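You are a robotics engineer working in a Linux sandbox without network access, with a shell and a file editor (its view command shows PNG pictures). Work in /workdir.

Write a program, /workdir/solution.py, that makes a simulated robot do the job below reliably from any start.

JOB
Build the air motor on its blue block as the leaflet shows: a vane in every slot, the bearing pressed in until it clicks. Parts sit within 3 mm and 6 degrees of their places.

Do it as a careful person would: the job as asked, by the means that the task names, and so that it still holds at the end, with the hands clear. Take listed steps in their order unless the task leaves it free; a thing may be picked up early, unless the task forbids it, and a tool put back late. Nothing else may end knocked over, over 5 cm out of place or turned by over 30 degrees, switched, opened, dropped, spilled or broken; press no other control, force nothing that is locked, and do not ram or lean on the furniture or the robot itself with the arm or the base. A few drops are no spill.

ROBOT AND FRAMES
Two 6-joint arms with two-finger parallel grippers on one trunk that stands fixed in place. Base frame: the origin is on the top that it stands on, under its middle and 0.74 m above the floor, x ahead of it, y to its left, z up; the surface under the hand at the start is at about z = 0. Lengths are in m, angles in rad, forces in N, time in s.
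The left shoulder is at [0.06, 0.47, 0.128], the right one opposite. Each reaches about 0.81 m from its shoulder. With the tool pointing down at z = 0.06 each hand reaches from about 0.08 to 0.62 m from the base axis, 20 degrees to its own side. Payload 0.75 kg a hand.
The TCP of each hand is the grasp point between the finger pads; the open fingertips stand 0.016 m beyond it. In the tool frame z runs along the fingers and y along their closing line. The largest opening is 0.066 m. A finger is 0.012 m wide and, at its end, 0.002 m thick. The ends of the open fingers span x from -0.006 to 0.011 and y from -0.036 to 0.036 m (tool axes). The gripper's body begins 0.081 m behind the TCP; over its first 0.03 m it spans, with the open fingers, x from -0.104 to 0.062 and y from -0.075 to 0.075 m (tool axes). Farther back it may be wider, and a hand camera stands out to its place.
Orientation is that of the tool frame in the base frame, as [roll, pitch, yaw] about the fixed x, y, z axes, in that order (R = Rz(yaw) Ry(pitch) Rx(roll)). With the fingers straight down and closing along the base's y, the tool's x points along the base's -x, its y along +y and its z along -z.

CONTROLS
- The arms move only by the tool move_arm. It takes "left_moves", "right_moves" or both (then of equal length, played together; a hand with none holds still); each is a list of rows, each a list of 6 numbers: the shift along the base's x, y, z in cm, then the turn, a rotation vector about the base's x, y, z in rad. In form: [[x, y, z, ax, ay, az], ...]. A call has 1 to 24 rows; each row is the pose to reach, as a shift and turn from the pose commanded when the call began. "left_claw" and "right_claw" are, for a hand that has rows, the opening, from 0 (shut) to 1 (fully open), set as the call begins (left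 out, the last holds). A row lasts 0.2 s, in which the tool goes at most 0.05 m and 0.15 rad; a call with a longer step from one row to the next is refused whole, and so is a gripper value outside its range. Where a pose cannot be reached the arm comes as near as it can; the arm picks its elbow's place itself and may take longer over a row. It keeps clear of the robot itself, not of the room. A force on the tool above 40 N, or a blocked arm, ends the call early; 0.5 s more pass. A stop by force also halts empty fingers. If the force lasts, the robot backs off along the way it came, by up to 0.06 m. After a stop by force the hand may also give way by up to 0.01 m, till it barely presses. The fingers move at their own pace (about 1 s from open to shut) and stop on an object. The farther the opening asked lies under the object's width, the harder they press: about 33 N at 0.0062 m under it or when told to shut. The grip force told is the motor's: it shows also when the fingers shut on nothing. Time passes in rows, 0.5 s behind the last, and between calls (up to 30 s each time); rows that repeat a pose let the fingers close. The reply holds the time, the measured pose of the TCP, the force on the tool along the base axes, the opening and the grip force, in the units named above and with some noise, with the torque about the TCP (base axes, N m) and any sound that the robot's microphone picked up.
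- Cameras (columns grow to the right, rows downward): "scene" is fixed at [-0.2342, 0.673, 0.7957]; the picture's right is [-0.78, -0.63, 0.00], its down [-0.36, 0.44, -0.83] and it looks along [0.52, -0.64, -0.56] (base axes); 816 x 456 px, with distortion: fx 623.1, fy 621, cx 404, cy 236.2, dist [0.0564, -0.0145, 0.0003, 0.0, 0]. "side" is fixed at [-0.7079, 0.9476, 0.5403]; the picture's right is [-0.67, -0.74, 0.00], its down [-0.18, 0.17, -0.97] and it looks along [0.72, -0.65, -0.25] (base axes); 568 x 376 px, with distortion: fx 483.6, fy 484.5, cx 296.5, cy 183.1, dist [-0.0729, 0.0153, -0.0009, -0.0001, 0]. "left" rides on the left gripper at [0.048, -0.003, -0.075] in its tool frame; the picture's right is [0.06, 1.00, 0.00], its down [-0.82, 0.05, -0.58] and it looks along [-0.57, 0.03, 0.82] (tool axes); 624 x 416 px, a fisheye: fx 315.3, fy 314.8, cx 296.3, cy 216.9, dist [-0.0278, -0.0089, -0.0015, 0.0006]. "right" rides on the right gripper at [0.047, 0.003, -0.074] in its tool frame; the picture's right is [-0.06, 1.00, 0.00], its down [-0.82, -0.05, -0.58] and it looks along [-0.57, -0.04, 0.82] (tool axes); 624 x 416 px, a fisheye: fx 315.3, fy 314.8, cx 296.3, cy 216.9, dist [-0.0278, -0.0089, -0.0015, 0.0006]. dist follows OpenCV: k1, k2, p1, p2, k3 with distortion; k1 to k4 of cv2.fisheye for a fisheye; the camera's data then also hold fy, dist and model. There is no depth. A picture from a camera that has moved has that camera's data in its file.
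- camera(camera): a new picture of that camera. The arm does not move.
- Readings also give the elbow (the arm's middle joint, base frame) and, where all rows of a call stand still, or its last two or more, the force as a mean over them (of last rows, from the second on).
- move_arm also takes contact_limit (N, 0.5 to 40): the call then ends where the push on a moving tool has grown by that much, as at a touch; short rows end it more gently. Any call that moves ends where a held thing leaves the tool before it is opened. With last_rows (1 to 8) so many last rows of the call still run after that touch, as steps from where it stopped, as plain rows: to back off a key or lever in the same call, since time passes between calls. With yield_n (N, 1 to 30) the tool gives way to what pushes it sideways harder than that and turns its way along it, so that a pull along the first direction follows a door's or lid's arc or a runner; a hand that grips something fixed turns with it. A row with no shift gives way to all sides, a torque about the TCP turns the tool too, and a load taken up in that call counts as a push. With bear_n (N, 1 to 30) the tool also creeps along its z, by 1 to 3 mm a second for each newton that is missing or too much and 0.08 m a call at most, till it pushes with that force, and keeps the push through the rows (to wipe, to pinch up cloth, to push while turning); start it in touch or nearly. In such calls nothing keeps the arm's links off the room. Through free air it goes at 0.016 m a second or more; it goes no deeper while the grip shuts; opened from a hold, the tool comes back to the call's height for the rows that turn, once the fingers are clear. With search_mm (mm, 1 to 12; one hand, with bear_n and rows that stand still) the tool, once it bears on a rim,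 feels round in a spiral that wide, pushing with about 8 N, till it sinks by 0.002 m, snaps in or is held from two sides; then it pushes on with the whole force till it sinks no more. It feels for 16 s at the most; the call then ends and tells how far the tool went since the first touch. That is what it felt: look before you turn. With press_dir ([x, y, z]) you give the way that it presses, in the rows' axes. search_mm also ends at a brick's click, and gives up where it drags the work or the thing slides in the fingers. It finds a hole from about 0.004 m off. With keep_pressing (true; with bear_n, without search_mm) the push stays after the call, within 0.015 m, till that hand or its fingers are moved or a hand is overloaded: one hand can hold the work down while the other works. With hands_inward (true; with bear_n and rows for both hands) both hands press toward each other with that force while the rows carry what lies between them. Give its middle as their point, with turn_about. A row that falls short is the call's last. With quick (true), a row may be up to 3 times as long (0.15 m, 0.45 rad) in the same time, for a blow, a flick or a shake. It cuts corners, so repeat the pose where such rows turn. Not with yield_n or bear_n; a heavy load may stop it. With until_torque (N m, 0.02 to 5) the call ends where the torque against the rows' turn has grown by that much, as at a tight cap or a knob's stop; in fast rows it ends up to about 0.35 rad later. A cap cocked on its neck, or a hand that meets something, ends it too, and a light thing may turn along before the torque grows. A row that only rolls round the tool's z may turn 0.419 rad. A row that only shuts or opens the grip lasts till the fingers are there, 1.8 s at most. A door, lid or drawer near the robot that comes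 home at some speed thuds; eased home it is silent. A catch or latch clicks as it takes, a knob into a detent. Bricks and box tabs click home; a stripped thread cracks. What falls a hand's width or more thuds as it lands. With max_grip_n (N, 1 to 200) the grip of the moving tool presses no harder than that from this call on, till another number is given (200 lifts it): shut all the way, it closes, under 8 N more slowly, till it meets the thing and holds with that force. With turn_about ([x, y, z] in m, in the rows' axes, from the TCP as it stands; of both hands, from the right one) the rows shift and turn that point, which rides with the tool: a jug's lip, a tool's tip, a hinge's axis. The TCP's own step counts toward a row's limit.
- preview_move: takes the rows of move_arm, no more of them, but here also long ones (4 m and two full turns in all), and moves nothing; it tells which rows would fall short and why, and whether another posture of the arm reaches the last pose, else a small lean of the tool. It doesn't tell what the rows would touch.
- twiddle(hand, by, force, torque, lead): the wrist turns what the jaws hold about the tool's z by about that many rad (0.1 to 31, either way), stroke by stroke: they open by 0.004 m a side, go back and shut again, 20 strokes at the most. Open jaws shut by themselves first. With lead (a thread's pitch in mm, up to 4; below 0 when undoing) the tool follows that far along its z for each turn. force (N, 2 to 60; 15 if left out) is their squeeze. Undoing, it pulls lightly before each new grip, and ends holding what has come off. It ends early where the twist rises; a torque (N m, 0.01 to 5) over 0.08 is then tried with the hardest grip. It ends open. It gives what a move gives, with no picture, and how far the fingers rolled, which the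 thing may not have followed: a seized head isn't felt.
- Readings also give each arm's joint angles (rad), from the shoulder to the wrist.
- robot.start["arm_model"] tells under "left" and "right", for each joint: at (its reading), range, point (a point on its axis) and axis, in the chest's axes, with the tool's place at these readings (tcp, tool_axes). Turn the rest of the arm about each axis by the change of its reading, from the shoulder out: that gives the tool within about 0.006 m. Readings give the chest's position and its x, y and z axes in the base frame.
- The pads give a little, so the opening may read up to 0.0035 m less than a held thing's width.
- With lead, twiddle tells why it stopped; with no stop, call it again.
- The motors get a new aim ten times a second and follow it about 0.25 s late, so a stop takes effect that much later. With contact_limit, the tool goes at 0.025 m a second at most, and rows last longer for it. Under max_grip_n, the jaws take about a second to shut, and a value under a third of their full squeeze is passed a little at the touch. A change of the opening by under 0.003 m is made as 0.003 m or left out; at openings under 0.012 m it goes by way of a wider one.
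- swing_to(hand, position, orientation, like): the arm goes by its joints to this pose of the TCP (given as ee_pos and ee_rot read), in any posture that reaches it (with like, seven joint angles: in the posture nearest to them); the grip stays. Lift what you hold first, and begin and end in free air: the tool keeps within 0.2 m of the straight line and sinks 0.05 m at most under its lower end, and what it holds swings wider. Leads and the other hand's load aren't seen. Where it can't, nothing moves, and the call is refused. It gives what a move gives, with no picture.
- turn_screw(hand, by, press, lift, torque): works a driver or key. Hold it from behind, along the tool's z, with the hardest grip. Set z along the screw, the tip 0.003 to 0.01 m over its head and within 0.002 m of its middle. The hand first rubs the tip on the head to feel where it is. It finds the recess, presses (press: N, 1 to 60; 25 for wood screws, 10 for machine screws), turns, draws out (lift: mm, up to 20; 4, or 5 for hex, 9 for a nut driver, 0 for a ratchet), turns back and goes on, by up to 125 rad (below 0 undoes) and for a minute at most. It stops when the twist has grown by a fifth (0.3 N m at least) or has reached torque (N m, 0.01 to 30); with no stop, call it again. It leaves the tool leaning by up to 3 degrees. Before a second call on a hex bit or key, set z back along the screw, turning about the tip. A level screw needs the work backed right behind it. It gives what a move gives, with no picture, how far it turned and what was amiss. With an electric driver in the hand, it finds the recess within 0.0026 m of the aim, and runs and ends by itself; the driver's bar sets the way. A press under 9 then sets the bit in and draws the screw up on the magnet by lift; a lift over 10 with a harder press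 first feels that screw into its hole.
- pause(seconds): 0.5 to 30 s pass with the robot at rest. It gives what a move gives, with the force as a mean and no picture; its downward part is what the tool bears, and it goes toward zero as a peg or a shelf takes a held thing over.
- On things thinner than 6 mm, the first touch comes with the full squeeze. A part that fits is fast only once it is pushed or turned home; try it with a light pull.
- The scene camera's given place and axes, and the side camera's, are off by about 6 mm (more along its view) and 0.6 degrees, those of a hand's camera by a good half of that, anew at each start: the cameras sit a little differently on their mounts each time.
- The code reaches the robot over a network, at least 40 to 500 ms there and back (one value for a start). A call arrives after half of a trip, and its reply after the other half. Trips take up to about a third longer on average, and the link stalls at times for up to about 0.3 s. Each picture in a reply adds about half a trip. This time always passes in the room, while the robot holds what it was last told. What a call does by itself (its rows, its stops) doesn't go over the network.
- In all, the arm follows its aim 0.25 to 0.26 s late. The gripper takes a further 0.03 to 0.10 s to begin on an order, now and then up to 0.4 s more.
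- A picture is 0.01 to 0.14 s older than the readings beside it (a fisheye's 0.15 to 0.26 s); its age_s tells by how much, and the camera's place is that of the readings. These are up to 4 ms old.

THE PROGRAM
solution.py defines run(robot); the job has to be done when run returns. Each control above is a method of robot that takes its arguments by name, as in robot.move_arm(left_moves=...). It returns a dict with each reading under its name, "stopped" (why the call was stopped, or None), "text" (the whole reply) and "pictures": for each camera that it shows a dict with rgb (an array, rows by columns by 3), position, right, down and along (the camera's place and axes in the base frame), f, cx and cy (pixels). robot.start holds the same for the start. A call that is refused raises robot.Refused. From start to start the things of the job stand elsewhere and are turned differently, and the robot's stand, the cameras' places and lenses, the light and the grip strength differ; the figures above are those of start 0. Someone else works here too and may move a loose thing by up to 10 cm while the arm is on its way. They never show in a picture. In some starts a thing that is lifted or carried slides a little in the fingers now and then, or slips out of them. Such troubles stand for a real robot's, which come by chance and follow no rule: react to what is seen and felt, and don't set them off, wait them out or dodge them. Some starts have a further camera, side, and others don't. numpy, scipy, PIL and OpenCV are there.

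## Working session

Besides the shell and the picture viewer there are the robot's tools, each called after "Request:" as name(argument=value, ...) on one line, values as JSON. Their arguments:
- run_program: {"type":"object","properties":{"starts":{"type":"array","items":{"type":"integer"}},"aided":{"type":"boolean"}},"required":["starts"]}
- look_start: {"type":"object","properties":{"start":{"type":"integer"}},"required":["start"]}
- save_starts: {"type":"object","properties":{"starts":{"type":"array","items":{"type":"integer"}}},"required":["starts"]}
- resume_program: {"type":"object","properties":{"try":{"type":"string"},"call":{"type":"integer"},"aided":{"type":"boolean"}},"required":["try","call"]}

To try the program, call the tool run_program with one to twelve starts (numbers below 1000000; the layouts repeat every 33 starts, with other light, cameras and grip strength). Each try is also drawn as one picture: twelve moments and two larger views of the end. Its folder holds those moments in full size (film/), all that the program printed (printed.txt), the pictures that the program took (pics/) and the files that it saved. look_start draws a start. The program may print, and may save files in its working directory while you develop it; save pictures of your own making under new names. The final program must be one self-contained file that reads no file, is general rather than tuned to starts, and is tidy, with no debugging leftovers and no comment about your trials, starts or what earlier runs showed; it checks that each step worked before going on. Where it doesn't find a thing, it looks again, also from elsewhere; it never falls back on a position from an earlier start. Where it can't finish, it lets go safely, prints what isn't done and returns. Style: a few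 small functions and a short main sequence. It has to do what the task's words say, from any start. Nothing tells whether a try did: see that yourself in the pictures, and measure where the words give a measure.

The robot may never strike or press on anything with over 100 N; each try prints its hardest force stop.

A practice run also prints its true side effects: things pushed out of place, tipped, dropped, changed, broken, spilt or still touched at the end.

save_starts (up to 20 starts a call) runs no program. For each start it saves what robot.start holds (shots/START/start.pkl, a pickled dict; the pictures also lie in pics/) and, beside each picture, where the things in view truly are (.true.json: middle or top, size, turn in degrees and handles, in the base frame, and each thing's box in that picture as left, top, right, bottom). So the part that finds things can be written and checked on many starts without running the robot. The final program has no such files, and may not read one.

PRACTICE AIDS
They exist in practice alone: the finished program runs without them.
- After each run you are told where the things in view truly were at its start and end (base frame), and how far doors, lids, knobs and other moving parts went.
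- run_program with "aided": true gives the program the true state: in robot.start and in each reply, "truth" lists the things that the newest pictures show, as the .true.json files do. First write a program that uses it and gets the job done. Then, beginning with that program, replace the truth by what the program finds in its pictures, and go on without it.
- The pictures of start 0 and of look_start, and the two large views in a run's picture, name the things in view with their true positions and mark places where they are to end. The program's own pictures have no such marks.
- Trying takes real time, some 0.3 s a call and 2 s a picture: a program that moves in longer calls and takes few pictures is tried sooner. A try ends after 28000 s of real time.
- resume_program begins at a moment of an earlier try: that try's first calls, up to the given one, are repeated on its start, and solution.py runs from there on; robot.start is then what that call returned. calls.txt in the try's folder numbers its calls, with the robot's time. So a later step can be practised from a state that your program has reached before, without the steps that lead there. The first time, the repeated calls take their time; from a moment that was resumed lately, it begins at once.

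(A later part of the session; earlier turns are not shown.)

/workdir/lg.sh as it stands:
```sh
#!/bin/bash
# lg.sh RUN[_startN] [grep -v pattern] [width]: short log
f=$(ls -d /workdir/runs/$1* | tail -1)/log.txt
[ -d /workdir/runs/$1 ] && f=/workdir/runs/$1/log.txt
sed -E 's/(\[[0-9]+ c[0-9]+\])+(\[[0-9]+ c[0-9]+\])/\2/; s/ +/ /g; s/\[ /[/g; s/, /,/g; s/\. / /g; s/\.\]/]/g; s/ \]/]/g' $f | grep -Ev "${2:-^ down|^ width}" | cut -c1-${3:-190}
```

```bash
cd /workdir && cat src/e_finding.py; cat dev_hooks.py; cat from.sh build.sh
```

```text
# ---------------------------------------------------------------- finding things

TABLE = np.array([(-0.2, -0.62), (0.68, 0.4)])
OUTLOOKS = ((0.22, -0.46), (0.37, -0.47), (0.48, -0.33), (0.28, -0.3), (0.11, -0.31), (0.07, -0.18), (0.3, -0.14), (0.14, -0.08),
            (0.11, 0.31), (0.26, 0.29), (0.36, 0.18), (0.3, 0.05), (0.14, 0.17), (-0.06, 0.09))


def search(picture, thing, area, count=3):
    """The best places (score, pose) for a thing's pattern in an area of the table."""
    pattern, step = np.vstack(thing.pattern), thing.step
    rim = int(np.linalg.norm(pattern[:, :2], axis=1).max() / step) + 2
    xs, ys = [np.arange(low - rim * step, high + rim * step, step) for low, high in np.transpose(area)]
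    kinds, kind_of = np.unique(pattern[:, [2, 6, 7, 8]], axis=0, return_inverse=True)
    falls = []
    for z, *colour in kinds:
        uv = picture.pixels(apply(inverse(picture.eye), np.stack(np.meshgrid(xs, ys, z, indexing='ij'), -1)[:, :, 0]))
        plan = cv2.GaussianBlur(picture.sample(np.log(picture.rgb + 12) @ np.float32(colour), uv), (0, 0), 0.8)
        fall = -np.array(np.gradient(plan)) * cv2.erode(picture.sample(picture.mask, uv), np.ones((5, 5)))
        falls.append(fall / (np.hypot(*fall) + 0.025))
    best = np.full((len(xs) - 2 * rim, len(ys) - 2 * rim), -1.0)
    best_turn = np.zeros(best.shape)
    for turn in thing.turns:
        score = np.zeros(best.shape, np.float32)
        for (x, y, _, tx, ty, *_), kind in zip(placed(spin(turn), pattern).tolist(), kind_of.ravel()):
            i, j = rim + round(x / step), rim + round(y / step)
            fall = falls[kind][:, i:i + best.shape[0], j:j + best.shape[1]]
            score += ty * fall[0] - tx * fall[1]
        best_turn[score > best] = turn
        best = np.maximum(best, score)
    places = []
    for _ in range(count):
        i, j = np.unravel_index(np.argmax(best), best.shape)
        places.append((best[i, j] / len(pattern), flat(xs[i + rim], ys[j + rim], best_turn[i, j])))
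        cv2.circle(best, (int(j), int(i)), int(0.03 / step), -1, -1)
    return places


def around(point, reach):
    return np.clip(point[:2] + np.array([[-reach], [reach]]), *TABLE)


def turn_anew(picture, thing):
    """Turns a thing so that its mark, if it has one, lies on the darkest spot."""
    if thing.mark:
        turns = np.arange(0, TURN - 1e-6, thing.mark[3])
        mark = arc(thing.mark[:3], 1.2, ANY, 8)[:, :3]
        uv = picture.pixels(np.array([apply(inverse(picture.eye) @ thing.pose @ spin(turn), mark) for turn in turns]))
        light = picture.sample(picture.rgb, uv).mean((1, 2)) + 255 * (1 - picture.sample(picture.mask, uv).min(1))
        thing.at = thing.at @ spin(turns[np.argmin(light)])
        thing.cov = thing.cov + np.diag([0, 0, 0, 0, 0, 0.02 ** 2])


def reachable(arm, T):
    q = arm.readings_for(T)
    return bool(np.all((q > LOWEST + [0.08, 0.08, 0.65, 0.08, 0.08, 0.08]) & (q < HIGHEST - 0.05)))


def look_at(arm, point, distance, yaw=0.0, lean=0.0):
    """Points the hand at a place from a distance, past what it holds, leaning outwards or standing off as far as it must."""
    outward, obstacles = bearing_of(point - arm.shoulder), arm.bench.obstacles()
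    past = np.array([0.04, 0.12 * np.sign(arm.shoulder[1]), -0.06]) * len(arm.bench.carried)
    for further in (0, 0.04, 0.09, 0.15):
        for more in np.arange(0, 1.05 - lean, 0.1):
            T = pose(point) @ spin(outward) @ pose(turn=(0, -more, 0)) @ pointing_down(yaw, lean) @ pose(past) @ up(-distance - further)
            if reachable(arm, T) and reachable(arm, up(0.025) @ T) and T[2, 3] > 0.12 \
                    and arm.clearance(arm.readings_for(T), obstacles) > 0.035:
                arm.travel(T)
                return True
    return False


def snapshot(*objects):
    return [(item, dict(vars(item))) for item in objects]


def recall(states):
    for item, state in states:
        vars(item).update(state)


def best_guess(arm, picture, things, guesses, least, reaches):
    """Fits the things from each guess at the last one's pose; keeps the best fit if it beats a least share."""
    thing, before = things[-1], snapshot(arm, picture, *things)
    fits = [(least, before)]
    for at in guesses:
        if max(share for share, _ in fits) < 0.9:
            recall(before)
            thing.at = at
            thing.doubt(1 if thing.held else 2)
            arm.look(picture, things, reaches)
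            turn_anew(picture, thing)
            arm.look(picture, things, NEAR)
            fits.append((thing.share, snapshot(arm, picture, *things)))
    if len(fits) > 1 and (least < 0.9 or not thing.held): print(' guesses', thing.name, [round(f[0], 2) for f in fits])  #D
    best = max(fits, key=lambda fit: fit[0])[1]
    recall(best)
    return best is not before


def facing(thing, at, yaw):
    """A pose or, for a thing that looks alike from both ends, its half turn if that is nearer to a yaw."""
    return at @ spin(np.pi * (thing.turns[-1] < np.pi and abs(wrap(yaw_of(at) - yaw)) > np.pi / 2))


def clear_view(arm):
    """A new picture, masked where the hand holds something."""
    picture = arm.picture()
    for part in arm.bench.carried:
        picture.blank(part.points)
    return picture


def spot(arm, thing, reach):
    """Seeks a loose thing in a new picture, within reach of where it was."""
    picture, yaw = clear_view(arm), yaw_of(thing.at)
    guesses = [guess for score, at in search(picture, thing, around(thing.at[:3, 3], reach)) if score > 0.25
               for guess in (facing(thing, at, yaw), flat(*at[:2, 3], yaw))]
    before = thing.at  #D
    found = best_guess(arm, picture, [thing], guesses, 0.6, NEAR)
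    print(' spot', thing.name, found, thing.seen, thing.fitting, (thing.at - before)[:2, 3] * 1e3, off_truth(thing))  #D
    return found


def locate(bench, thing):
    """Finds a loose thing anew: from close by, from further off if it is not there, and at last on the whole table."""
    for distance, reach, yaw in ((0.1, 0.04, 0), (0.22, 0.13, 0), (0.2, 0.13, 1)) if thing.known else ():
        arm = bench.nearest(thing.pose[:3, 3])
        if look_at(arm, apply(thing.pose, [0, 0, 0.03]), distance, yaw) and spot(arm, thing, reach):
            if reach < 0.1 or look_at(arm, apply(thing.pose, [0, 0, 0.03]), 0.1) and spot(arm, thing, 0.02):
                return
    survey(bench, [thing])


def outlook(bench, point, yaw):
    arm = bench.nearest(point)
    return [(point, clear_view(arm))] if look_at(arm, point, 0.28, yaw, -0.15) else []


def seek(bench, thing, views, yaw):
    """Checks the likeliest places in the views from close by."""
    places, tried = [], []
    for point, picture in views:
        for other in bench.things:
            if other.known and other.parent is None:
                picture.blank(other.points)
        places += search(picture, thing, around(point, 0.27))
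    print('seek', thing.name, [(int(s * 100), near_truth(thing, at)) for s, at in sorted(places, key=lambda place: -place[0])[:5]])  #D
    for _, at in sorted(places, key=lambda place: -place[0]):
        if len(tried) < 4 and all(np.linalg.norm((at - other)[:2, 3]) > 0.02 for other in tried):
            tried.append(at)
            arm = bench.nearest(at[:3, 3])
            if look_at(arm, apply(at, [0, 0, 0.03]), 0.1) and spot(arm, thing.put(None, facing(thing, at, yaw), LYING), 0.025):
                return
    thing.put(None, None, LYING)


def survey(bench, things):
    """Looks over the whole table for the things, and once more with the hands turned."""
    yaws = [yaw_of(thing.pose) if thing.known else 0 for thing in things]
    for thing in things:
        thing.put(None, None, LYING)
    for yaw in (0, 0.9):
        views = [view for x, y in OUTLOOKS for view in outlook(bench, np.array([x, y, 0]), yaw)]
        checkpoint('views%d' % DEV['calls'], dict(bench=bench, views=small(views)))  #D
        for thing, former in zip(things, yaws):
            if not thing.known:
                seek(bench, thing, views, former)
            if not thing.known and thing.fallen:
                seek(bench, thing.fallen, views, former)
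                thing.put(thing.fallen, LAID, np.zeros(6))
        if all(thing.known for thing in things):
            return
    raise Trouble('the ' + ' and the '.join(thing.name for thing in things if not thing.known) + ' cannot be found')


def calibrate(arm, block):
    """Learns the arm's joint offsets and its camera's seat from several views of the block and of the fingers."""
    fingers = Thing('fingers', lambda eye: fingers_outline(arm.opening)).put(arm, np.eye(4), np.zeros(6))
    cov = np.diag(np.array([20, 4, 15, 30, 30, 60, 2, 8, 3, 3, 6, 6, 6, 6, 20, 20, 0.1, 1, 1, 100]) ** 2 * 1e-6)
    arm.errors, good = np.zeros(14), 0
    for distance, yaw, lean in ((0.17, 0, 0), (0.13, 0, 0.4), (0.12, 0.8, 0), (0.12, -0.8, 0), (0.1, 0.3, -0.2), (0.1, -0.3, 0.2)):
        if not look_at(arm, apply(block.pose, [0, 0, 0.034]), distance, yaw, lean):
            continue
        picture = arm.picture(False)
        if not good:
            block.at = search(picture, block, around(block.pose[:3, 3], 0.12))[0][1]
        x, after, counts = adjust(
            picture, [block, fingers],
            lambda x: arm.frames([block, fingers], arm.errors + x[:14], x[20:], np.append(x[14:20], np.zeros(6))),
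            block_diag(cov, np.eye(6) * 0.0012 ** 2), WIDE)
        print('calibrate', counts, np.round((arm.errors + x[:14]) * 1e3).astype(int))  #D
        if counts[0][1] > max(60, 0.55 * counts[0][0]):
            arm.errors, block.at, cov, good = arm.errors + x[:14], block.shifted(x[14:20]), after[:20, :20], good + 1
            picture.eye = arm.eye_at(arm.hand_at(arm.joints + x[20:], arm.errors), arm.errors)
            turn_anew(picture, block)
    return block.put(None, block.at, LYING).at if good > 3 else None


def agree(arms, places):
    """Turns each arm's zero about its shoulder so that both find the block at the same place."""
    swings = [[*np.cross([0, 0, 1], at[:3, 3] - arm.shoulder)[:2], 0.3] for arm, at in zip(arms, places)]
    apart = [*(places[1] - places[0])[:2, 3], 0.3 * wrap(yaw_of(inverse(places[0]) @ places[1]), np.pi), 0, 0]
    turns = np.linalg.lstsq(np.vstack([np.transpose(swings) * [1, -1], 0.1 * np.eye(2)]), apart, rcond=None)[0]
    for arm, turn in zip(arms, turns):
        arm.errors[0] += turn


def overview(bench):
    """Finds the leaflet and the block roughly with the scene camera, before and after the arms make way."""
    for _ in range(2):
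        scene = Picture(bench.robot.camera(camera='scene')['pictures']['scene'])
        for thing in (bench.leaflet, bench.block):
            thing.put(None, search(scene, thing, TABLE)[0][1], LYING)
            print('overview', thing.name, off_truth(thing))  #D
        for arm in bench.arms:
            arm.park()


def get_bearings(bench):
    """Calibrates both arms on the block."""
    block, rough = bench.block, bench.block.pose
    arms = sorted(bench.arms, key=lambda arm: -np.linalg.norm(arm.shoulder - rough[:3, 3]))
    places = [calibrate(arm, block) for arm in arms]
    if any(at is None for at in places):
        survey(bench, [block])
        raise Trouble('the block cannot be measured')
    agree(arms, places)
    block.mark = None
    locate(bench, block)
    bench.leaflet.at = pose(np.clip((block.pose - rough)[:3, 3], -0.03, 0.03)) @ bench.leaflet.at
    print('leaflet', off_truth(bench.leaflet))  #D


def find_parts(bench):
    survey(bench, [thing for thing in bench.loose if not thing.known])
# ---- dev hooks
import pickle, os, base64, zlib
np.set_printoptions(precision=2, suppress=True, linewidth=200)
_adjust = adjust
DEV = dict(n=0, calls=0)
def adjust(picture, things, frames, cov, reaches):
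    x, P, counts = _adjust(picture, things, frames, cov, reaches)
    if DEV.get('quiet'): return x, P, counts
    im = cv2.resize(picture.rgb[..., ::-1].astype(np.uint8), None, fx=2, fy=2, interpolation=cv2.INTER_CUBIC)
    o = np.vstack(list(map(placed, frames(x), visible_outlines(things, frames(x)))))
    found, normal, seen, ok = picture.edges(o, 2.5)
    uv = picture.pixels(o[:, :3]); good = ok & (np.abs(np.sum((uv - found) * normal, 1)) < .9)
    for u, s, g in zip(uv, seen, good):
        if s: cv2.circle(im, tuple(int(v) for v in np.round((u + .5) * 2 - .5)), 1, (0, 255, 0) if g else (0, 0, 255), -1)
    DEV['n'] += 1
    cv2.putText(im, '%d c%d' % (DEV['n'], DEV['calls']), (330, 20), 0, .6, (0, 255, 255), 1)
    cv2.imwrite('ov%03d.jpg' % DEV['n'], im, [cv2.IMWRITE_JPEG_QUALITY, 85])
    print('[%d c%d]' % (DEV['n'], DEV['calls']), end='')
    return x, P, counts
class Counting:
    def __init__(s, robot): note_truth(robot.start.get('truth', [])); s.r = robot; s.start = robot.start; s.Refused = robot.Refused
    def __getattr__(s, name):
        f = getattr(s.r, name)
        def call(*a, **k):
            DEV['calls'] += 1
            if DEV['calls'] > 900 or DEV.get('troubles', 0) > 3: raise RuntimeError('enough')
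            import time; t0 = time.time(); out = f(*a, **k); DEV[name] = DEV.get(name, 0) + time.time() - t0
            if out.get('stopped'): print('STOPPED', out['stopped'])
            if name == 'move_arm':
                side = 'left' if 'left_moves' in k else 'right'
                open('moves.txt', 'a').write(repr((DEV['calls'], side, len(k[side + '_moves']), out['time_s'], list(out[side + '_joint angles']), list(out[side + '_ft_force']), list(out[side + '_moment']), bool(out.get('stopped')))) + '\n')
            if 'truth' in out: note_truth(out['truth'])
            for l in out.get('text', '').split('\n'):
                if any(w in l.lower() for w in ('click', 'thud', 'sound', 'crack', 'heard')): print('SOUND', l[:200])
            return out
        return call
    def __reduce__(s): return (int, ())
def truth(robot, name):
    return [t for t in robot.start['truth'] if t['name'] == name]
def true_flat(t, z=0): return flat(t['centre'][0], t['centre'][1], np.radians(t['yaw']), z)
class _P(pickle.Pickler):
    def persistent_id(s, o):
        if isinstance(o, Counting): return 'robot'
        if callable(o) and globals().get(getattr(o, '__name__', '')) is o: return 'g:' + o.__name__
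class _U(pickle.Unpickler):
    def persistent_load(s, k): return s.robot if k == 'robot' else globals()[k[2:]]
def checkpoint(tag, state):
    _P(open('state_%s.pkl' % tag, 'wb')).dump((state, DEV['calls'])); print('CHECKPOINT', tag, 'call', DEV['calls'])
def restore(robot, run, tag):
    import glob
    u = _U(open(sorted(glob.glob('/workdir/runs/%s*/state_%s.pkl' % (run, tag)))[-1], 'rb')); u.robot = robot
    state, DEV['calls'] = u.load(); return state
_log = open('log.txt', 'w', buffering=1)
_print = print
def print(*a, **k): _print(*a, **k, file=_log)
def aided_bench(robot):
    b = Bench(robot)
    for t, name in ((b.block, 'motor bench block'), (b.cylinder, 'motor cylinder'), (b.rotor, 'motor rotor'), (b.plate, 'front end plate'), (b.bearing, 'ball bearing'), (b.holder, 'vane holder'), (b.leaflet, 'air motor leaflet'), (b.stand, 'dowel pin')):
        t.put(None, true_flat(truth(robot, name)[0]), LYING * [5, 5, 1, 1, 1, 2])
    b.stand.at = b.stand.at @ pose((-.038, 0, 0))
    return b
def said(arm): return [l for l in arm.reply['text'].split('\n') if not l.startswith(('left', 'chest', 'right', 'time'))]
def tell(*names):
    return [(x['name'].split()[-1], [round(v * 1e3) for v in x['centre']], x['yaw'], x['tilt']) for x in DEV.get('truth', []) if any(x['name'].endswith(n) for n in names) and x['centre'][2] > 0.035]

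_track, _best_guess = track, best_guess
def best_guess(arm, picture, things, guesses, least, reaches):
    DEV['quiet'] = True
    try: r = _best_guess(arm, picture, things, guesses, least, reaches)
    finally: DEV['quiet'] = False
    if r:
        keep = snapshot(*things)
        for t in things: t.cov = np.eye(6) * 1e-12
        arm.fit(picture, things, (2.5,)); recall(keep)
    return r
def track(arm, things):
    _P(open('tr_%03d.pkl' % (DEV['calls'] + 1), 'wb')).dump((dict(arm=arm, things=things), DEV['calls']))
    return _track(arm, things)

NAMES = dict(block='motor bench block', cylinder='motor cylinder', rotor='motor rotor', bearing='ball bearing', leaflet='air motor leaflet', pin='dowel pin', vane='rotor vane')
NAMES.update({'lying rotor': 'motor rotor', 'front plate': 'front end plate', 'vane holder': 'vane holder', 'pin stand': 'rotor holder'})
LAST = {}
def note_truth(T):
    DEV['truth'] = T
    for t in T:
        old = LAST.get(t['name'])
        if old and t['name'] != 'rotor vane' and max(old['centre'][2], t['centre'][2]) < .044 and abs(old['centre'][2] - t['centre'][2]) < .003 and np.linalg.norm(np.subtract(old['centre'], t['centre'])) > .008:
            print('MOVED', t['name'], old['centre'], old['yaw'], '->', t['centre'], t['yaw'], t['tilt'])
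        LAST[t['name']] = t
def near_truth(thing, at):
    t = LAST.get(NAMES.get(thing.name))
    return round(1e3 * float(np.linalg.norm(at[:2, 3] - t['centre'][:2]))) if t else None
def off_truth(thing):
    t = LAST.get(NAMES.get(thing.name))
    return t and 'true-off %s %.0f' % (np.round(1e3 * (thing.pose[:2, 3] - t['centre'][:2])), np.degrees(wrap(yaw_of(thing.pose) - np.radians(t['yaw']))))
def held_truth(part):
    c = apply(part.pose, [0, 0, part.height / 2]); T = [t for t in DEV.get('truth', []) if t['name'] == NAMES.get(part.name)]
    t = T and min(T, key=lambda t: np.linalg.norm(c - t['centre']))
    return t and 'true %s tilt %d' % (np.round(1e3 * (t['centre'] - c)), t['tilt'])
def in_motor():
    B = LAST.get('motor bench block')
    if not B: return [[]]
    rel = lambda t: apply(inverse(true_flat(B)), t['centre']) * 1e3
    inside = [t for t in DEV.get('truth', []) if t is not B and np.linalg.norm(rel(t)[:2]) < 35]
    return ['%s %s %d/%d' % (t['name'].split()[-1][:3], np.round(rel(t)).astype(int), np.degrees(wrap(np.radians(t['yaw'] - B['yaw']))), t['tilt']) for t in inside if t['name'] != 'rotor vane'] + [
        sorted((round(rel(t)[2]), round(float(np.hypot(*rel(t)[:2])), 1), t['tilt']) for t in inside if t['name'] == 'rotor vane')]
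def small(views):
    import copy
    out = [(p, copy.copy(q)) for p, q in views]
    for _, q in out: q.rgb, q.mask = q.rgb.astype(np.uint8), q.mask.astype(np.uint8)
    return out
def film(bench):
    DEV['troubles'] = DEV.get('troubles', 0) + 1
    cv2.imwrite('trouble%d.jpg' % DEV['calls'], np.asarray(bench.robot.camera(camera='scene')['pictures']['scene']['rgb'])[..., ::-1])
    print('  truth', [(t['name'].split()[-1], np.round(np.array(t['centre']) * 1e3).astype(int).tolist(), t['tilt']) for t in DEV.get('truth', [])])
def refresh(b):
    class R: start = pickle.load(open('/workdir/shots/0/start.pkl', 'rb'))
    fresh = Bench(R)
    for t, f in zip(b.things, fresh.things):
        for k, v in vars(f).items():
            if k not in ('parent', 'at', 'cov', 'fallen') and (k != 'mark' or t is not b.block): setattr(t, k, v)
        if not hasattr(t, 'fallen'): t.fallen = f.fallen
    return b
_attempt, _Bench, _run = attempt, Bench, run
def attempt(bench, step):
    DEV['step'] = DEV.get('step', -1) + 1
    if DEV['step'] < FROM[1] or DEV['step'] > UNTIL: return
    checkpoint('s%d' % DEV['step'], dict(bench=bench)); print('STEP', step.__name__)
    return _attempt(bench, step)
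def run(robot):
    import time, traceback
    robot, t0 = Counting(robot), time.time()
    if FROM[0]:
        b = refresh(restore(robot, FROM[0], 's%d' % FROM[1])['bench'])
        globals()['Bench'] = lambda robot: globals().update(Bench=_Bench) or b
    try: _run(robot)
    except Exception: print(traceback.format_exc())
    print('END', DEV['calls'], round(time.time() - t0), 'cam', round(DEV.get('camera', 0)), 'move', round(DEV.get('move_arm', 0)), 'cpu', round(time.process_time()), in_motor())
#!/bin/bash
# from.sh RUN STEP [UNTIL]: dev build that resumes from checkpoint sSTEP of RUN ('' 0 = from the beginning)
cd /workdir; echo "FROM, UNTIL = ('$1', $2), ${3:-99}" > dev_from.py; ./build.sh dev_hooks.py dev_from.py
if [ -n "$1" ]; then ls -d runs/$1*; grep -h "CHECKPOINT s$2 " runs/$1*/log.txt | sed 's/.*CHECK/CHECK/'; fi
#!/bin/bash
# build.sh [dev files...]: concatenates src/ (+ dev files) into solution.py; with no dev files, lines ending in #D are left out
cd /workdir
if [ $# -eq 0 ]; then cat src/*.py | grep -v '#D$' > solution.py; else cat src/*.py "$@" > solution.py; fi
python -c "import ast;ast.parse(open('solution.py').read())"
```

```bash
cd /workdir && cp -r src src_ctx7; ./lg.sh 045_start1 '^CHECK|calibrate| width' 220
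```

```text
STEP set_pin
 guesses pin stand [0.6,0.92]
[1 c106] spot pin stand True 82 79 [0.89 0.45] true-off [1 0] -0
plan pin left 0.04 lean 0.15 [-1.06 0.42 1.61 -0.03 0.96 0.09] [-1.25 0.38 1.59 -0.17 1.13 1.28]
[2 c109] settle pin [-0.9 -0.2 12.7 11.9 5.1] [(45,45),(45,35)]
[3 c111] settle pin [-0.7 0 -0.8 2.2 0.4] [(44,44),(45,41)]
[4 c114] round [-1.4 0.35 -1.59 5.26 -2.78] [(35,35),(45,43)]
[5 c117] held 40 40 [-0.38 -0.29 -0.25 5.19 0.48] true [-1 -0 -0] tilt 0
[6 c120] peek pin 39 37 [-0.02 0.02 0.06 1.67 -0.34] true [1 0 -1] tilt 1 
[7 c122] settle pin [0.1 -0.1 9 4 3.4] [(87,84),(39,39)]
[8 c124] settle pin [-0.3 -1.2 -0.4 4.6 -0.6] [(79,73),(39,37)]
[9 c126] settle pin [0.1 0.3 -0.6 5.1 -3] [(80,72),(39,38)]
[10 c128] lower pin 12.4 [0.2 0.1 0.3 5.5 -4.9] 1.0 [(78,66),(30,28)] true [0 -0 -1] tilt 0
[11 c130] push 0 [-0.01 -0.49 11.85] [-1.52 -0.56 0.9] [3.0,-7.6,13.0] [-2 1 -2 3 3 -1] ['pin [0 24 60] -121/1']
[12 c132] push 0.0 [-0.07 -0.45 11.3] [-2.55 -1.57 1.51] [3.0,-9.2,13.1] [-2 1 -3 3 3 -1] ['pin [0 24 60] -121/1']
[13 c134] push 2.5 [-0.14 -0.34 10.21] [-4.48 -2.13 1.43] [2.2,-8.0,12.5] [-2 -0 -3 4 1 -2] ['pin [0 24 59] -121/1']
[14 c136] push 2.5 [-0.06 -0.38 10.17] [-4.34 0.51 -0.41] [-0.8,0.0,9.2] [-3 -2 -0 4 -2 -3] ['pin [0 24 59] -121/1']
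[15 c138] push 5.0 [-0.08 -0.27 10.12] [-5.18 1.85 -0.43] [0.3,-5.3,14.5] [-2 -3 0 2 -3 -2] ['pin [0 24 59] -121/1']
[16 c140] push 7.5 [-0.12 0.18 8.28] [-0.35 -1.24 -0.67] [-1.7,-2.0,12.8] [-2 -6 1 -0 -5 0] ['pin [-1 25 57] -122/1']
[17 c142] push 7.5 [-0.08 0.18 8.06] [1.24 -0.65 -0.92] [1.0,-6.7,15.2] [-2 -5 3 0 -7 1] ['pin [-1 25 57] -122/1']
[18 c144] push 10.0 [0.21 0.52 6.8] [0.03 -4.77 -0.78] [1.3,-8.5,17.3] [-2 -6 2 1 -4 1] ['pin [0 26 56] -122/2']
[19 c146] push 10.0 [0.22 0.51 6.77] [0.73 -4.3 1.27] [-0.1,-3.1,19.6] [-3 -8 4 4 -6 -1] ['pin [0 26 56] -122/2']
[20 c148] push 12.5 [1.01 1 4.51] [2.06 -1.84 -6.11] [-1.2,0.6,18.7] [-4 -10 5 7 -6 -4] ['pin [0 27 56] -123/5']
[21 c150] push 12.5 [1.18 1.29 2.45] [-3.41 -2.41 0.74] [0.8,-4.5,19.1] [-3 -9 6 8 -6 1] ['pin [0 27 56] -123/5']
[22 c152] push 12.5 [1.26 0.9 1.99] [6.73 0.27 7.13] [-5.6,15.0,16.0] [-1 -12 11 8 -11 4] ['pin [0 27 56] -123/5']
[23 c154] push 15.0 [1.19 1.14 -0.19] [2.25 -1.38 -6.84] [2.8,-7.3,22.2] [1 -11 9 10 -6 -1] ['pin [0 27 55] -123/5']
[25 c161] placed pin [0.42 0.16 7.21 89.03 -0.12] [(132,124),(48,44)] ['pin [0 27 55] -123/5',[]]
STEP set_cylinder
 guesses cylinder [0.6,0.9,0.9]
[26 c166] spot cylinder True 134 124 [-0.15 -0.23] true-off [-1 -0] -0
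plan cylinder right 0.31 lean 0.0 [0.97 0.41 1.65 0.02 1.08 -0.34] [1.38 0.53 1.32 0.02 1.29 -1.89]
[27 c169] settle cylinder [0.5 1 11.1 7.2 3.7] [(134,111)]
[28 c171] settle cylinder [-0 0.5 -1 3.3 -1.2] [(134,105)]
[29 c174] round [0.7 0.28 -0.68 3.02 -2.32] [(127,98)]
[31 c177] guesses cylinder [0.83,0.75,0.74,0.74,0.75,0.75,0.16,0.28]
 held 121 94 [0.05 0.05 0.02 1.06 -0.21] true [1 0 0] tilt 1
[33 c180] guesses cylinder [0.9,0.82,0.8,0.8,0.82,0.82,0.28,0.25]
 peek cylinder 121 102 [0.02 0.06 0.28 0.49 4.66] true [0 -0 -1] tilt 2 (48,45,array([-0.11,30.24,90.21]))
[34 c182] settle cylinder [0.5 1 5 4.4 -4.7] [(61,61),(0,0),(121,99)]
[35 c184] settle cylinder [0.2 -0.9 -2.5 6.8 2.9] [(63,63),(5,5),(121,99)]
[36 c186] settle cylinder [-0.1 0 -0.7 3.7 -5.2] [(62,61),(0,0),(121,100)]
[37 c188] lower cylinder 59.5 [-0.4 0.5 1.9 2.5 -5.1] 0.9 [(61,61),(0,0),(121,101)] true [0 1 -1] tilt 0
[38 c190] lower cylinder 55.0 [0.1 -0.3 -2.2 4.3 -3.4] -0.1 [(60,59),(0,0),(121,99)] true [0 -0 -1] tilt 0
[39 c192] lower cylinder 49.5 [-0.1 -0.1 0.1 2.2 -2.6] -2.5 [(59,59),(0,0),(121,102)] true [1 -0 -0] tilt 0
[40 c194] lower cylinder 34.0 [-0.8 1.7 14.5 26.5 -2.4] 7.1 [(62,60),(24,14),(119,84)] true [1 0 -0] tilt 2
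 AGAIN
[42 c197] peek cylinder 121 103 [0.18 0.42 -0 16.33 -2.23] true [1 0 -1] tilt 1 (47,46,array([-0.85,26.77,90.3]))
[43 c199] settle cylinder [-0.2 0 7.1 0.7 -2.1] [(73,71),(22,21),(121,102)]
[44 c201] settle cylinder [0.3 0.8 0.5 1.5 -3.9] [(71,69),(10,10),(121,101)]
[45 c203] settle cylinder [-0.6 -0.5 -1.9 1.5 5.9] [(73,68),(18,18),(121,102)]
[46 c205] settle cylinder [-0.2 -1.5 -3.7 6.4 -0.7] [(73,70),(24,21),(121,99)]
[47 c207] settle cylinder [0.8 0.4 -1.9 3.1 -0.3] [(70,69),(10,10),(121,101)]
[48 c209] lower cylinder 59.5 [0 0 -0 2.1 1.2] -0.3 [(70,70),(10,10),(121,103)] true [1 0 0] tilt 0
[49 c211] lower cylinder 55.0 [0.3 -0.3 -1.1 0.6 0.6] 0.2 [(68,65),(9,9),(121,100)] true [1 1 -0] tilt 0
[50 c213] lower cylinder 49.5 [0.1 -0.1 0.7 1.9 0.5] -0.3 [(69,65),(7,7),(121,100)] true [1 1 -1] tilt 0
[51 c215] lower cylinder 34.0 [0.3 0.2 2.3 5.6 -0.8] -1.0 [(66,63),(6,6),(121,99)] true [0 0 -1] tilt 0
[52 c217] lower cylinder 26.0 [0 0.3 3.5 5.7 -0.4] 0.3 [(61,59),(4,3),(121,95)] true [1 0 0] tilt 0
[53 c219] lower cylinder 18.0 [0.4 -0 1 5.3 -1] 0.3 [(58,57),(5,0),(121,94)] true [1 0 -0] tilt 0
[54 c221] lower cylinder 9.0 [-0.1 0.1 0.2 4.2 -1.4] 1.2 [(53,53),(14,3),(117,87)] true [1 0 -1] tilt 0
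[55 c223] wide [('block',60,57),('pin',17,2),('cylinder',101,76)]
[56 c223]lost sight [('block',60,57),('pin',25,5),('cylinder',101,76)]
TROUBLE set_cylinder the pin cannot be seen
 truth [('block',[155,15,17],0),('cylinder',[154,15,55],0),('pin',[174,30,55],0),('rotor',[203,165,20],90),('vane',[313,-281,28],0),('vane',[306,-317,28],0),('vane',[299,-352,28],0),('vane',[293,-387,28],0),('vane',[286,
 guesses block [0.6,0.96]
[57 c228] spot block True 98 98 [0.19 0.41] true-off [-1 0] -0
[59 c230] peek cylinder 120 102 [-0.13 -0.28 -0.21 17.07 35.78] true [1 0 -1] tilt 4 (47,47,array([-1.04,24.92,90.26]))
[60 c232] settle cylinder [1.1 0.7 7 0.8 4.1] [(73,73),(14,12),(120,101)]
[61 c234] settle cylinder [-0.9 0.1 0.9 3.5 -5] [(74,71),(16,16),(120,105)]
[62 c236] settle cylinder [-0.5 -0.4 -0.6 5.8 -0.8] [(74,68),(19,19),(120,100)]
[63 c238] lower cylinder 59.3 [0.1 -1.2 -0.5 5.8 -0.6] -0.3 [(72,66),(20,20),(120,103)] true [0 -0 -0] tilt 0
[64 c240] lower cylinder 54.8 [0 -0.2 0 5 -0.4] 0.4 [(70,68),(10,10),(120,98)] true [1 0 -0] tilt 0
[65 c242] lower cylinder 49.3 [-0.3 -0.4 1.4 4.6 0.1] 0.0 [(70,65),(10,9),(120,100)] true [1 0 -0] tilt 0
[66 c244] lower cylinder 34.0 [-0.4 -0.6 0.4 1.4 1.1] -0.1 [(64,63),(4,3),(120,103)] true [1 -0 -1] tilt 0
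[67 c246] lower cylinder 26.0 [-0.7 -0.4 1.2 0.7 1.3] 1.8 [(62,59),(1,0),(120,104)] true [1 -0 -1] tilt 0
[68 c248] lower cylinder 18.0 [0.1 -0.8 0.3 3.6 2.5] 0.4 [(58,56),(0,0),(120,93)] true [0 1 -1] tilt 0
[69 c250] lower cylinder 9.0 [0 -0.5 -0.4 1.4 2.1] 0.5 [(56,55),(11,3),(116,82)] true [0 0 -1] tilt 0
[70 c252] lower cylinder 2.0 [0.3 -0.5 -0.8 1.2 3.3] 0.7 [(59,57),(17,4),(101,68)] true [1 1 -1] tilt 0
[71 c254] lower cylinder -3.0 [-0 -0.2 2.8 2 1.5] 9.2 [(64,61),(17,16),(100,70)] true [1 0 -0] tilt 0
[73 c260] placed cylinder [0.05 -0.12 -0.25 0.17 -5.04] [(73,72),(17,16),(109,84)] ['cyl [0 0 53] 0/0','pin [0 24 55] -122/1',[]]
STEP press_pin
 guesses block [0.6,0.72,0.72]
[74 c265] spot block True 154 114 [0.91 0.15] true-off [0 0] -0
plan pin left 0.15 lean 0.0 [-1.32 0.38 1.45 -0.01 1.31 0.88] [-1.32 0.38 1.45 -0.01 1.31 0.88]
[75 c269] settle cylinder [0 0.8 14.4 15.8 -4.3] [(77,74),(17,15),(62,46)]
[76 c271] settle cylinder [0.2 -0.2 -0.2 3.3 -1.4] [(74,73),(6,4),(52,39)]
[77 c274] round [1.26 -0.31 1.3 4.94 -0.36] [(74,71),(5,3),(52,41)]
[78 c276] push 0 [-0.35 -1.4 9.34] [-5.76 -2.66 -0.71] [-5.2,15.4,-3.4] [0 -0 -2 1 -0 0] ['pin [0 24 55] -122/1']
[79 c278] push 2.5 [-0.56 -0.48 6.89] [2.38 3.68 2.57] [-4.0,11.1,-1.9] [-1 -1 -5 1 -0 0] ['pin [0 24 55] -122/1']
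[80 c280] push 2.5 [0.17 -0.91 6.49] [-7 0.19 2.22] [2.3,-9.8,13.6] [-1 2 -7 -1 1 -2] ['pin [0 24 55] -123/0']
[81 c282] push 5.0 [-0.01 0.37 6.45] [-2.38 0.15 1.62] [2.2,-7.8,10.2] [-1 0 -6 -2 -3 -2] ['pin [-1 25 55] -123/1']
[82 c284] push 7.5 [0.06 0.76 6.48] [-0.75 1.72 0.01] [1.6,-9.5,18.8] [-0 -2 -5 -2 -3 -2] ['pin [-1 25 55] -123/1']
[83 c286] push 10.0 [0.16 0.78 6.5] [-0.38 1.67 -0.05] [1.0,-6.1,18.5] [1 -5 -3 -4 -2 -1] ['pin [-1 25 55] -123/1']
[84 c288] push 12.5 [0.65 1.99 5.95] [4.86 -1.92 -1.19] [0.0,2.3,17.8] [1 -7 -2 -5 -1 -0] ['pin [-2 25 55] -123/2']
[85 c290] push 15.0 [0.5 0.5 4.99] [0.53 -3.98 -2.96] [0.7,-4.4,23.1] [2 -9 -0 -3 1 1] ['pin [-1 25 52] -123/1']
[86 c292] push 15.0 [0.69 0.38 2.45] [4.78 -3.06 -3.1] [1.8,-5.9,24.2] [2 -10 0 -0 1 3] ['pin [-1 25 51] -123/1']
[87 c294] push 15.0 [0.19 -0.16 0.06] [-1.52 -3.18 -0.73] [1.8,-5.5,22.8] [2 -8 -0 2 2 3] ['pin [-1 25 49] -123/0']
[88 c296] push 15.0 [0.24 -0.24 -0.7] [-3.38 -2.38 -0.58] [3.7,-11.2,29.6] [1 -8 2 4 -2 2] ['pin [-1 25 48] -123/0']
[89 c298] push 15.0 [0.22 -0.45 -0.82] [-4.45 -3.92 -0.22] [4.2,-11.1,29.9] [1 -9 3 5 -4 2] ['pin [0 24 48] -123/0']
[90 c300] push 17.5 [0.26 -0.46 -0.81] [-6.43 -3.05 0.62] [2.3,-12.0,32.6] [0 -11 4 7 -6 1] ['pin [0 24 48] -123/0']
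[91 c302] push 20.0 [-0.06 0.59 -1.1] [-1.42 3.17 1.04] [0.9,-4.7,26.1] [0 -13 5 7 -9 1] ['pin [-1 25 48] -123/1']
STOPPED stopped in row 1 (left hand): the force on the tool passed its limit at 40 N (the readings are from after the stop); the commanded pose is now the measured one
[92 c304] push 22.5 [-0.08 0.92 -0.8] [0.01 2.49 -0.89] [-1.5,3.9,0.0] [1 -15 6 5 -8 1] ['pin [-1 25 48] -123/1']
[93 c306] push 25.0 [0.59 0.51 -1.04] [-8.19 -5.18 4.69] [3.6,-12.6,33.1] [1 -15 6 5 -8 1] ['pin [-1 25 48] -122/1']
[94 c308] push 27.5 [0.54 0.88 -0.98] [-2.56 -4.15 4] [-3.0,12.0,20.3] [1 -20 12 7 -15 -2] ['pin [-1 25 48] -122/1']
[95 c310] push 30.0 [0.36 0.97 -0.94] [-1.91 0.1 -3.72] [-3.8,13.4,24.2] [1 -24 15 9 -16 -4] ['pin [-1 25 48] -123/1']
 pressed pin -0.0009357673432063285 ['cyl [0 0 53] 0/0','pin [0 24 48] -123/0',[]]
STEP set_rotor
 guesses lying rotor [0.6,0.76,0.76,0.39,0.32,0.38,0.29]
[96 c316] spot lying rotor True 68 55 [-0.01 -0.32] true-off [1 2] -90
plan rotor left 3.27 lean 0.8 [-1.67 0.14 2.36 1.03 0.94 -2.32] [-1.02 0.35 1.74 -0.92 1.14 -1.25]
[97 c320] settle lying rotor [-11.3 -2.5 1.2 12.5 -16] [(68,40)]
[98 c322] settle lying rotor [-0.1 -0.7 -0.4 4.9 -0.8] [(66,53)]
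[99 c325] round [0.16 0.32 0.16 1.89 5.06] [(68,56)]
 stand [1.61 0.96 -0.31 3.24 -0.26] [-1.9,1.4,-11.0] 0.0114 true [0 -1 0] tilt 72
 stand [0.34 -2.35 -0.73 5.3 -3.6] [-4.8,10.4,-5.4] 0.0114 true [1 -2 0] tilt 49
 stand [-1.42 -1.66 -1.46 5.42 1.53] [-8.1,10.0,-4.7] 0.0114 true [1 -2 -0] tilt 25
 stand [-3.49 -1.31 -0.04 7.71 3.43] [-9.4,9.4,-2.2] 0.0114 true [1 -1 -0] tilt 2
[100 c332] guesses rotor [0.76,0.52,0.55,0.69,0.82,0.66,0.52,0.26,0.43,0.51,0.43,0.39,0.36,0.35,0.52,0.34,0.36,0.35,0.29,0.52,0.56,0.54,0.53,0.5,0.52,0.34,0.32,0.42,0.81,0.3,0.41,0.38,0.3,0.32,0.25,0.27,0.31,0.29,0.3,0.2
[101 c332] held 53 47 [-1.84 -0.3 -0.89 21.32 536.49] true [-1 -2 0] tilt 2
[102 c334] guesses rotor [0.89,0.82,0.63,0.51,0.56,0.8,0.36,0.17]
 peek rotor 53 46 [0.04 0.01 -0.09 0.37 0.81] true [-1 -1 -1] tilt 1 
[103 c336] settle rotor [-0.5 0.5 5.4 10.7 -1.1] [(14,14),(13,13),(47,28),(53,42)]
[104 c338] lower rotor 49.0 [0.4 0.4 -1.3 4.3 0.1] -0.4 [(23,23),(13,10),(40,26),(53,45)] true [-1 -1 -1] tilt 0
[105 c340] lower rotor 40.0 [-0.5 -0.6 0.4 2.9 -1.8] -1.2 [(30,29),(13,10),(36,28),(36,31)] true [-0 -1 -0] tilt 0
[106 c342] lower rotor 28.0 [-0.2 -0.4 -0.5 2.9 5.9] -0.6 [(42,40),(13,10),(36,26),(35,31)] true [-0 -1 -0] tilt 0
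[107 c344] lower rotor 16.0 [-0.4 -0.3 -0.4 0.9 -1.2] -1.9 [(44,43),(13,13),(41,30),(35,31)] true [-0 -1 -0] tilt 0
[108 c346] lower rotor 9.0 [-0.4 -0.7 0.8 3.4 -5.2] -1.2 [(44,44),(13,10),(52,40),(35,31)] true [-0 -0 -1] tilt 0
[109 c348] lower rotor 2.0 [-0.1 0.4 -1.2 5.4 7.1] -1.1 [(47,47),(13,10),(58,50),(35,31)] true [-0 -1 -1] tilt 0
[110 c350] lower rotor -3.0 [-0.1 0.3 2.7 5.6 5.9] -0.3 [(47,47),(13,10),(60,49),(35,31)] true [0 -1 -1] tilt 0
[112 c356] placed rotor [-0.37 0.06 -0.01 0.2 1.18] [(74,68),(0,0),(77,65),(78,75)] ['cyl [0 0 53] 0/0','pin [0 24 48] -123/0','rot [0 0 61] 0/0',[]]
STEP square_rotor
END 357 477 cam 125 move 336 cpu 17 ['cyl [0 0 53] 0/0','pin [0 24 48] -123/0','rot [0 0 61] 0/0',[]]
```

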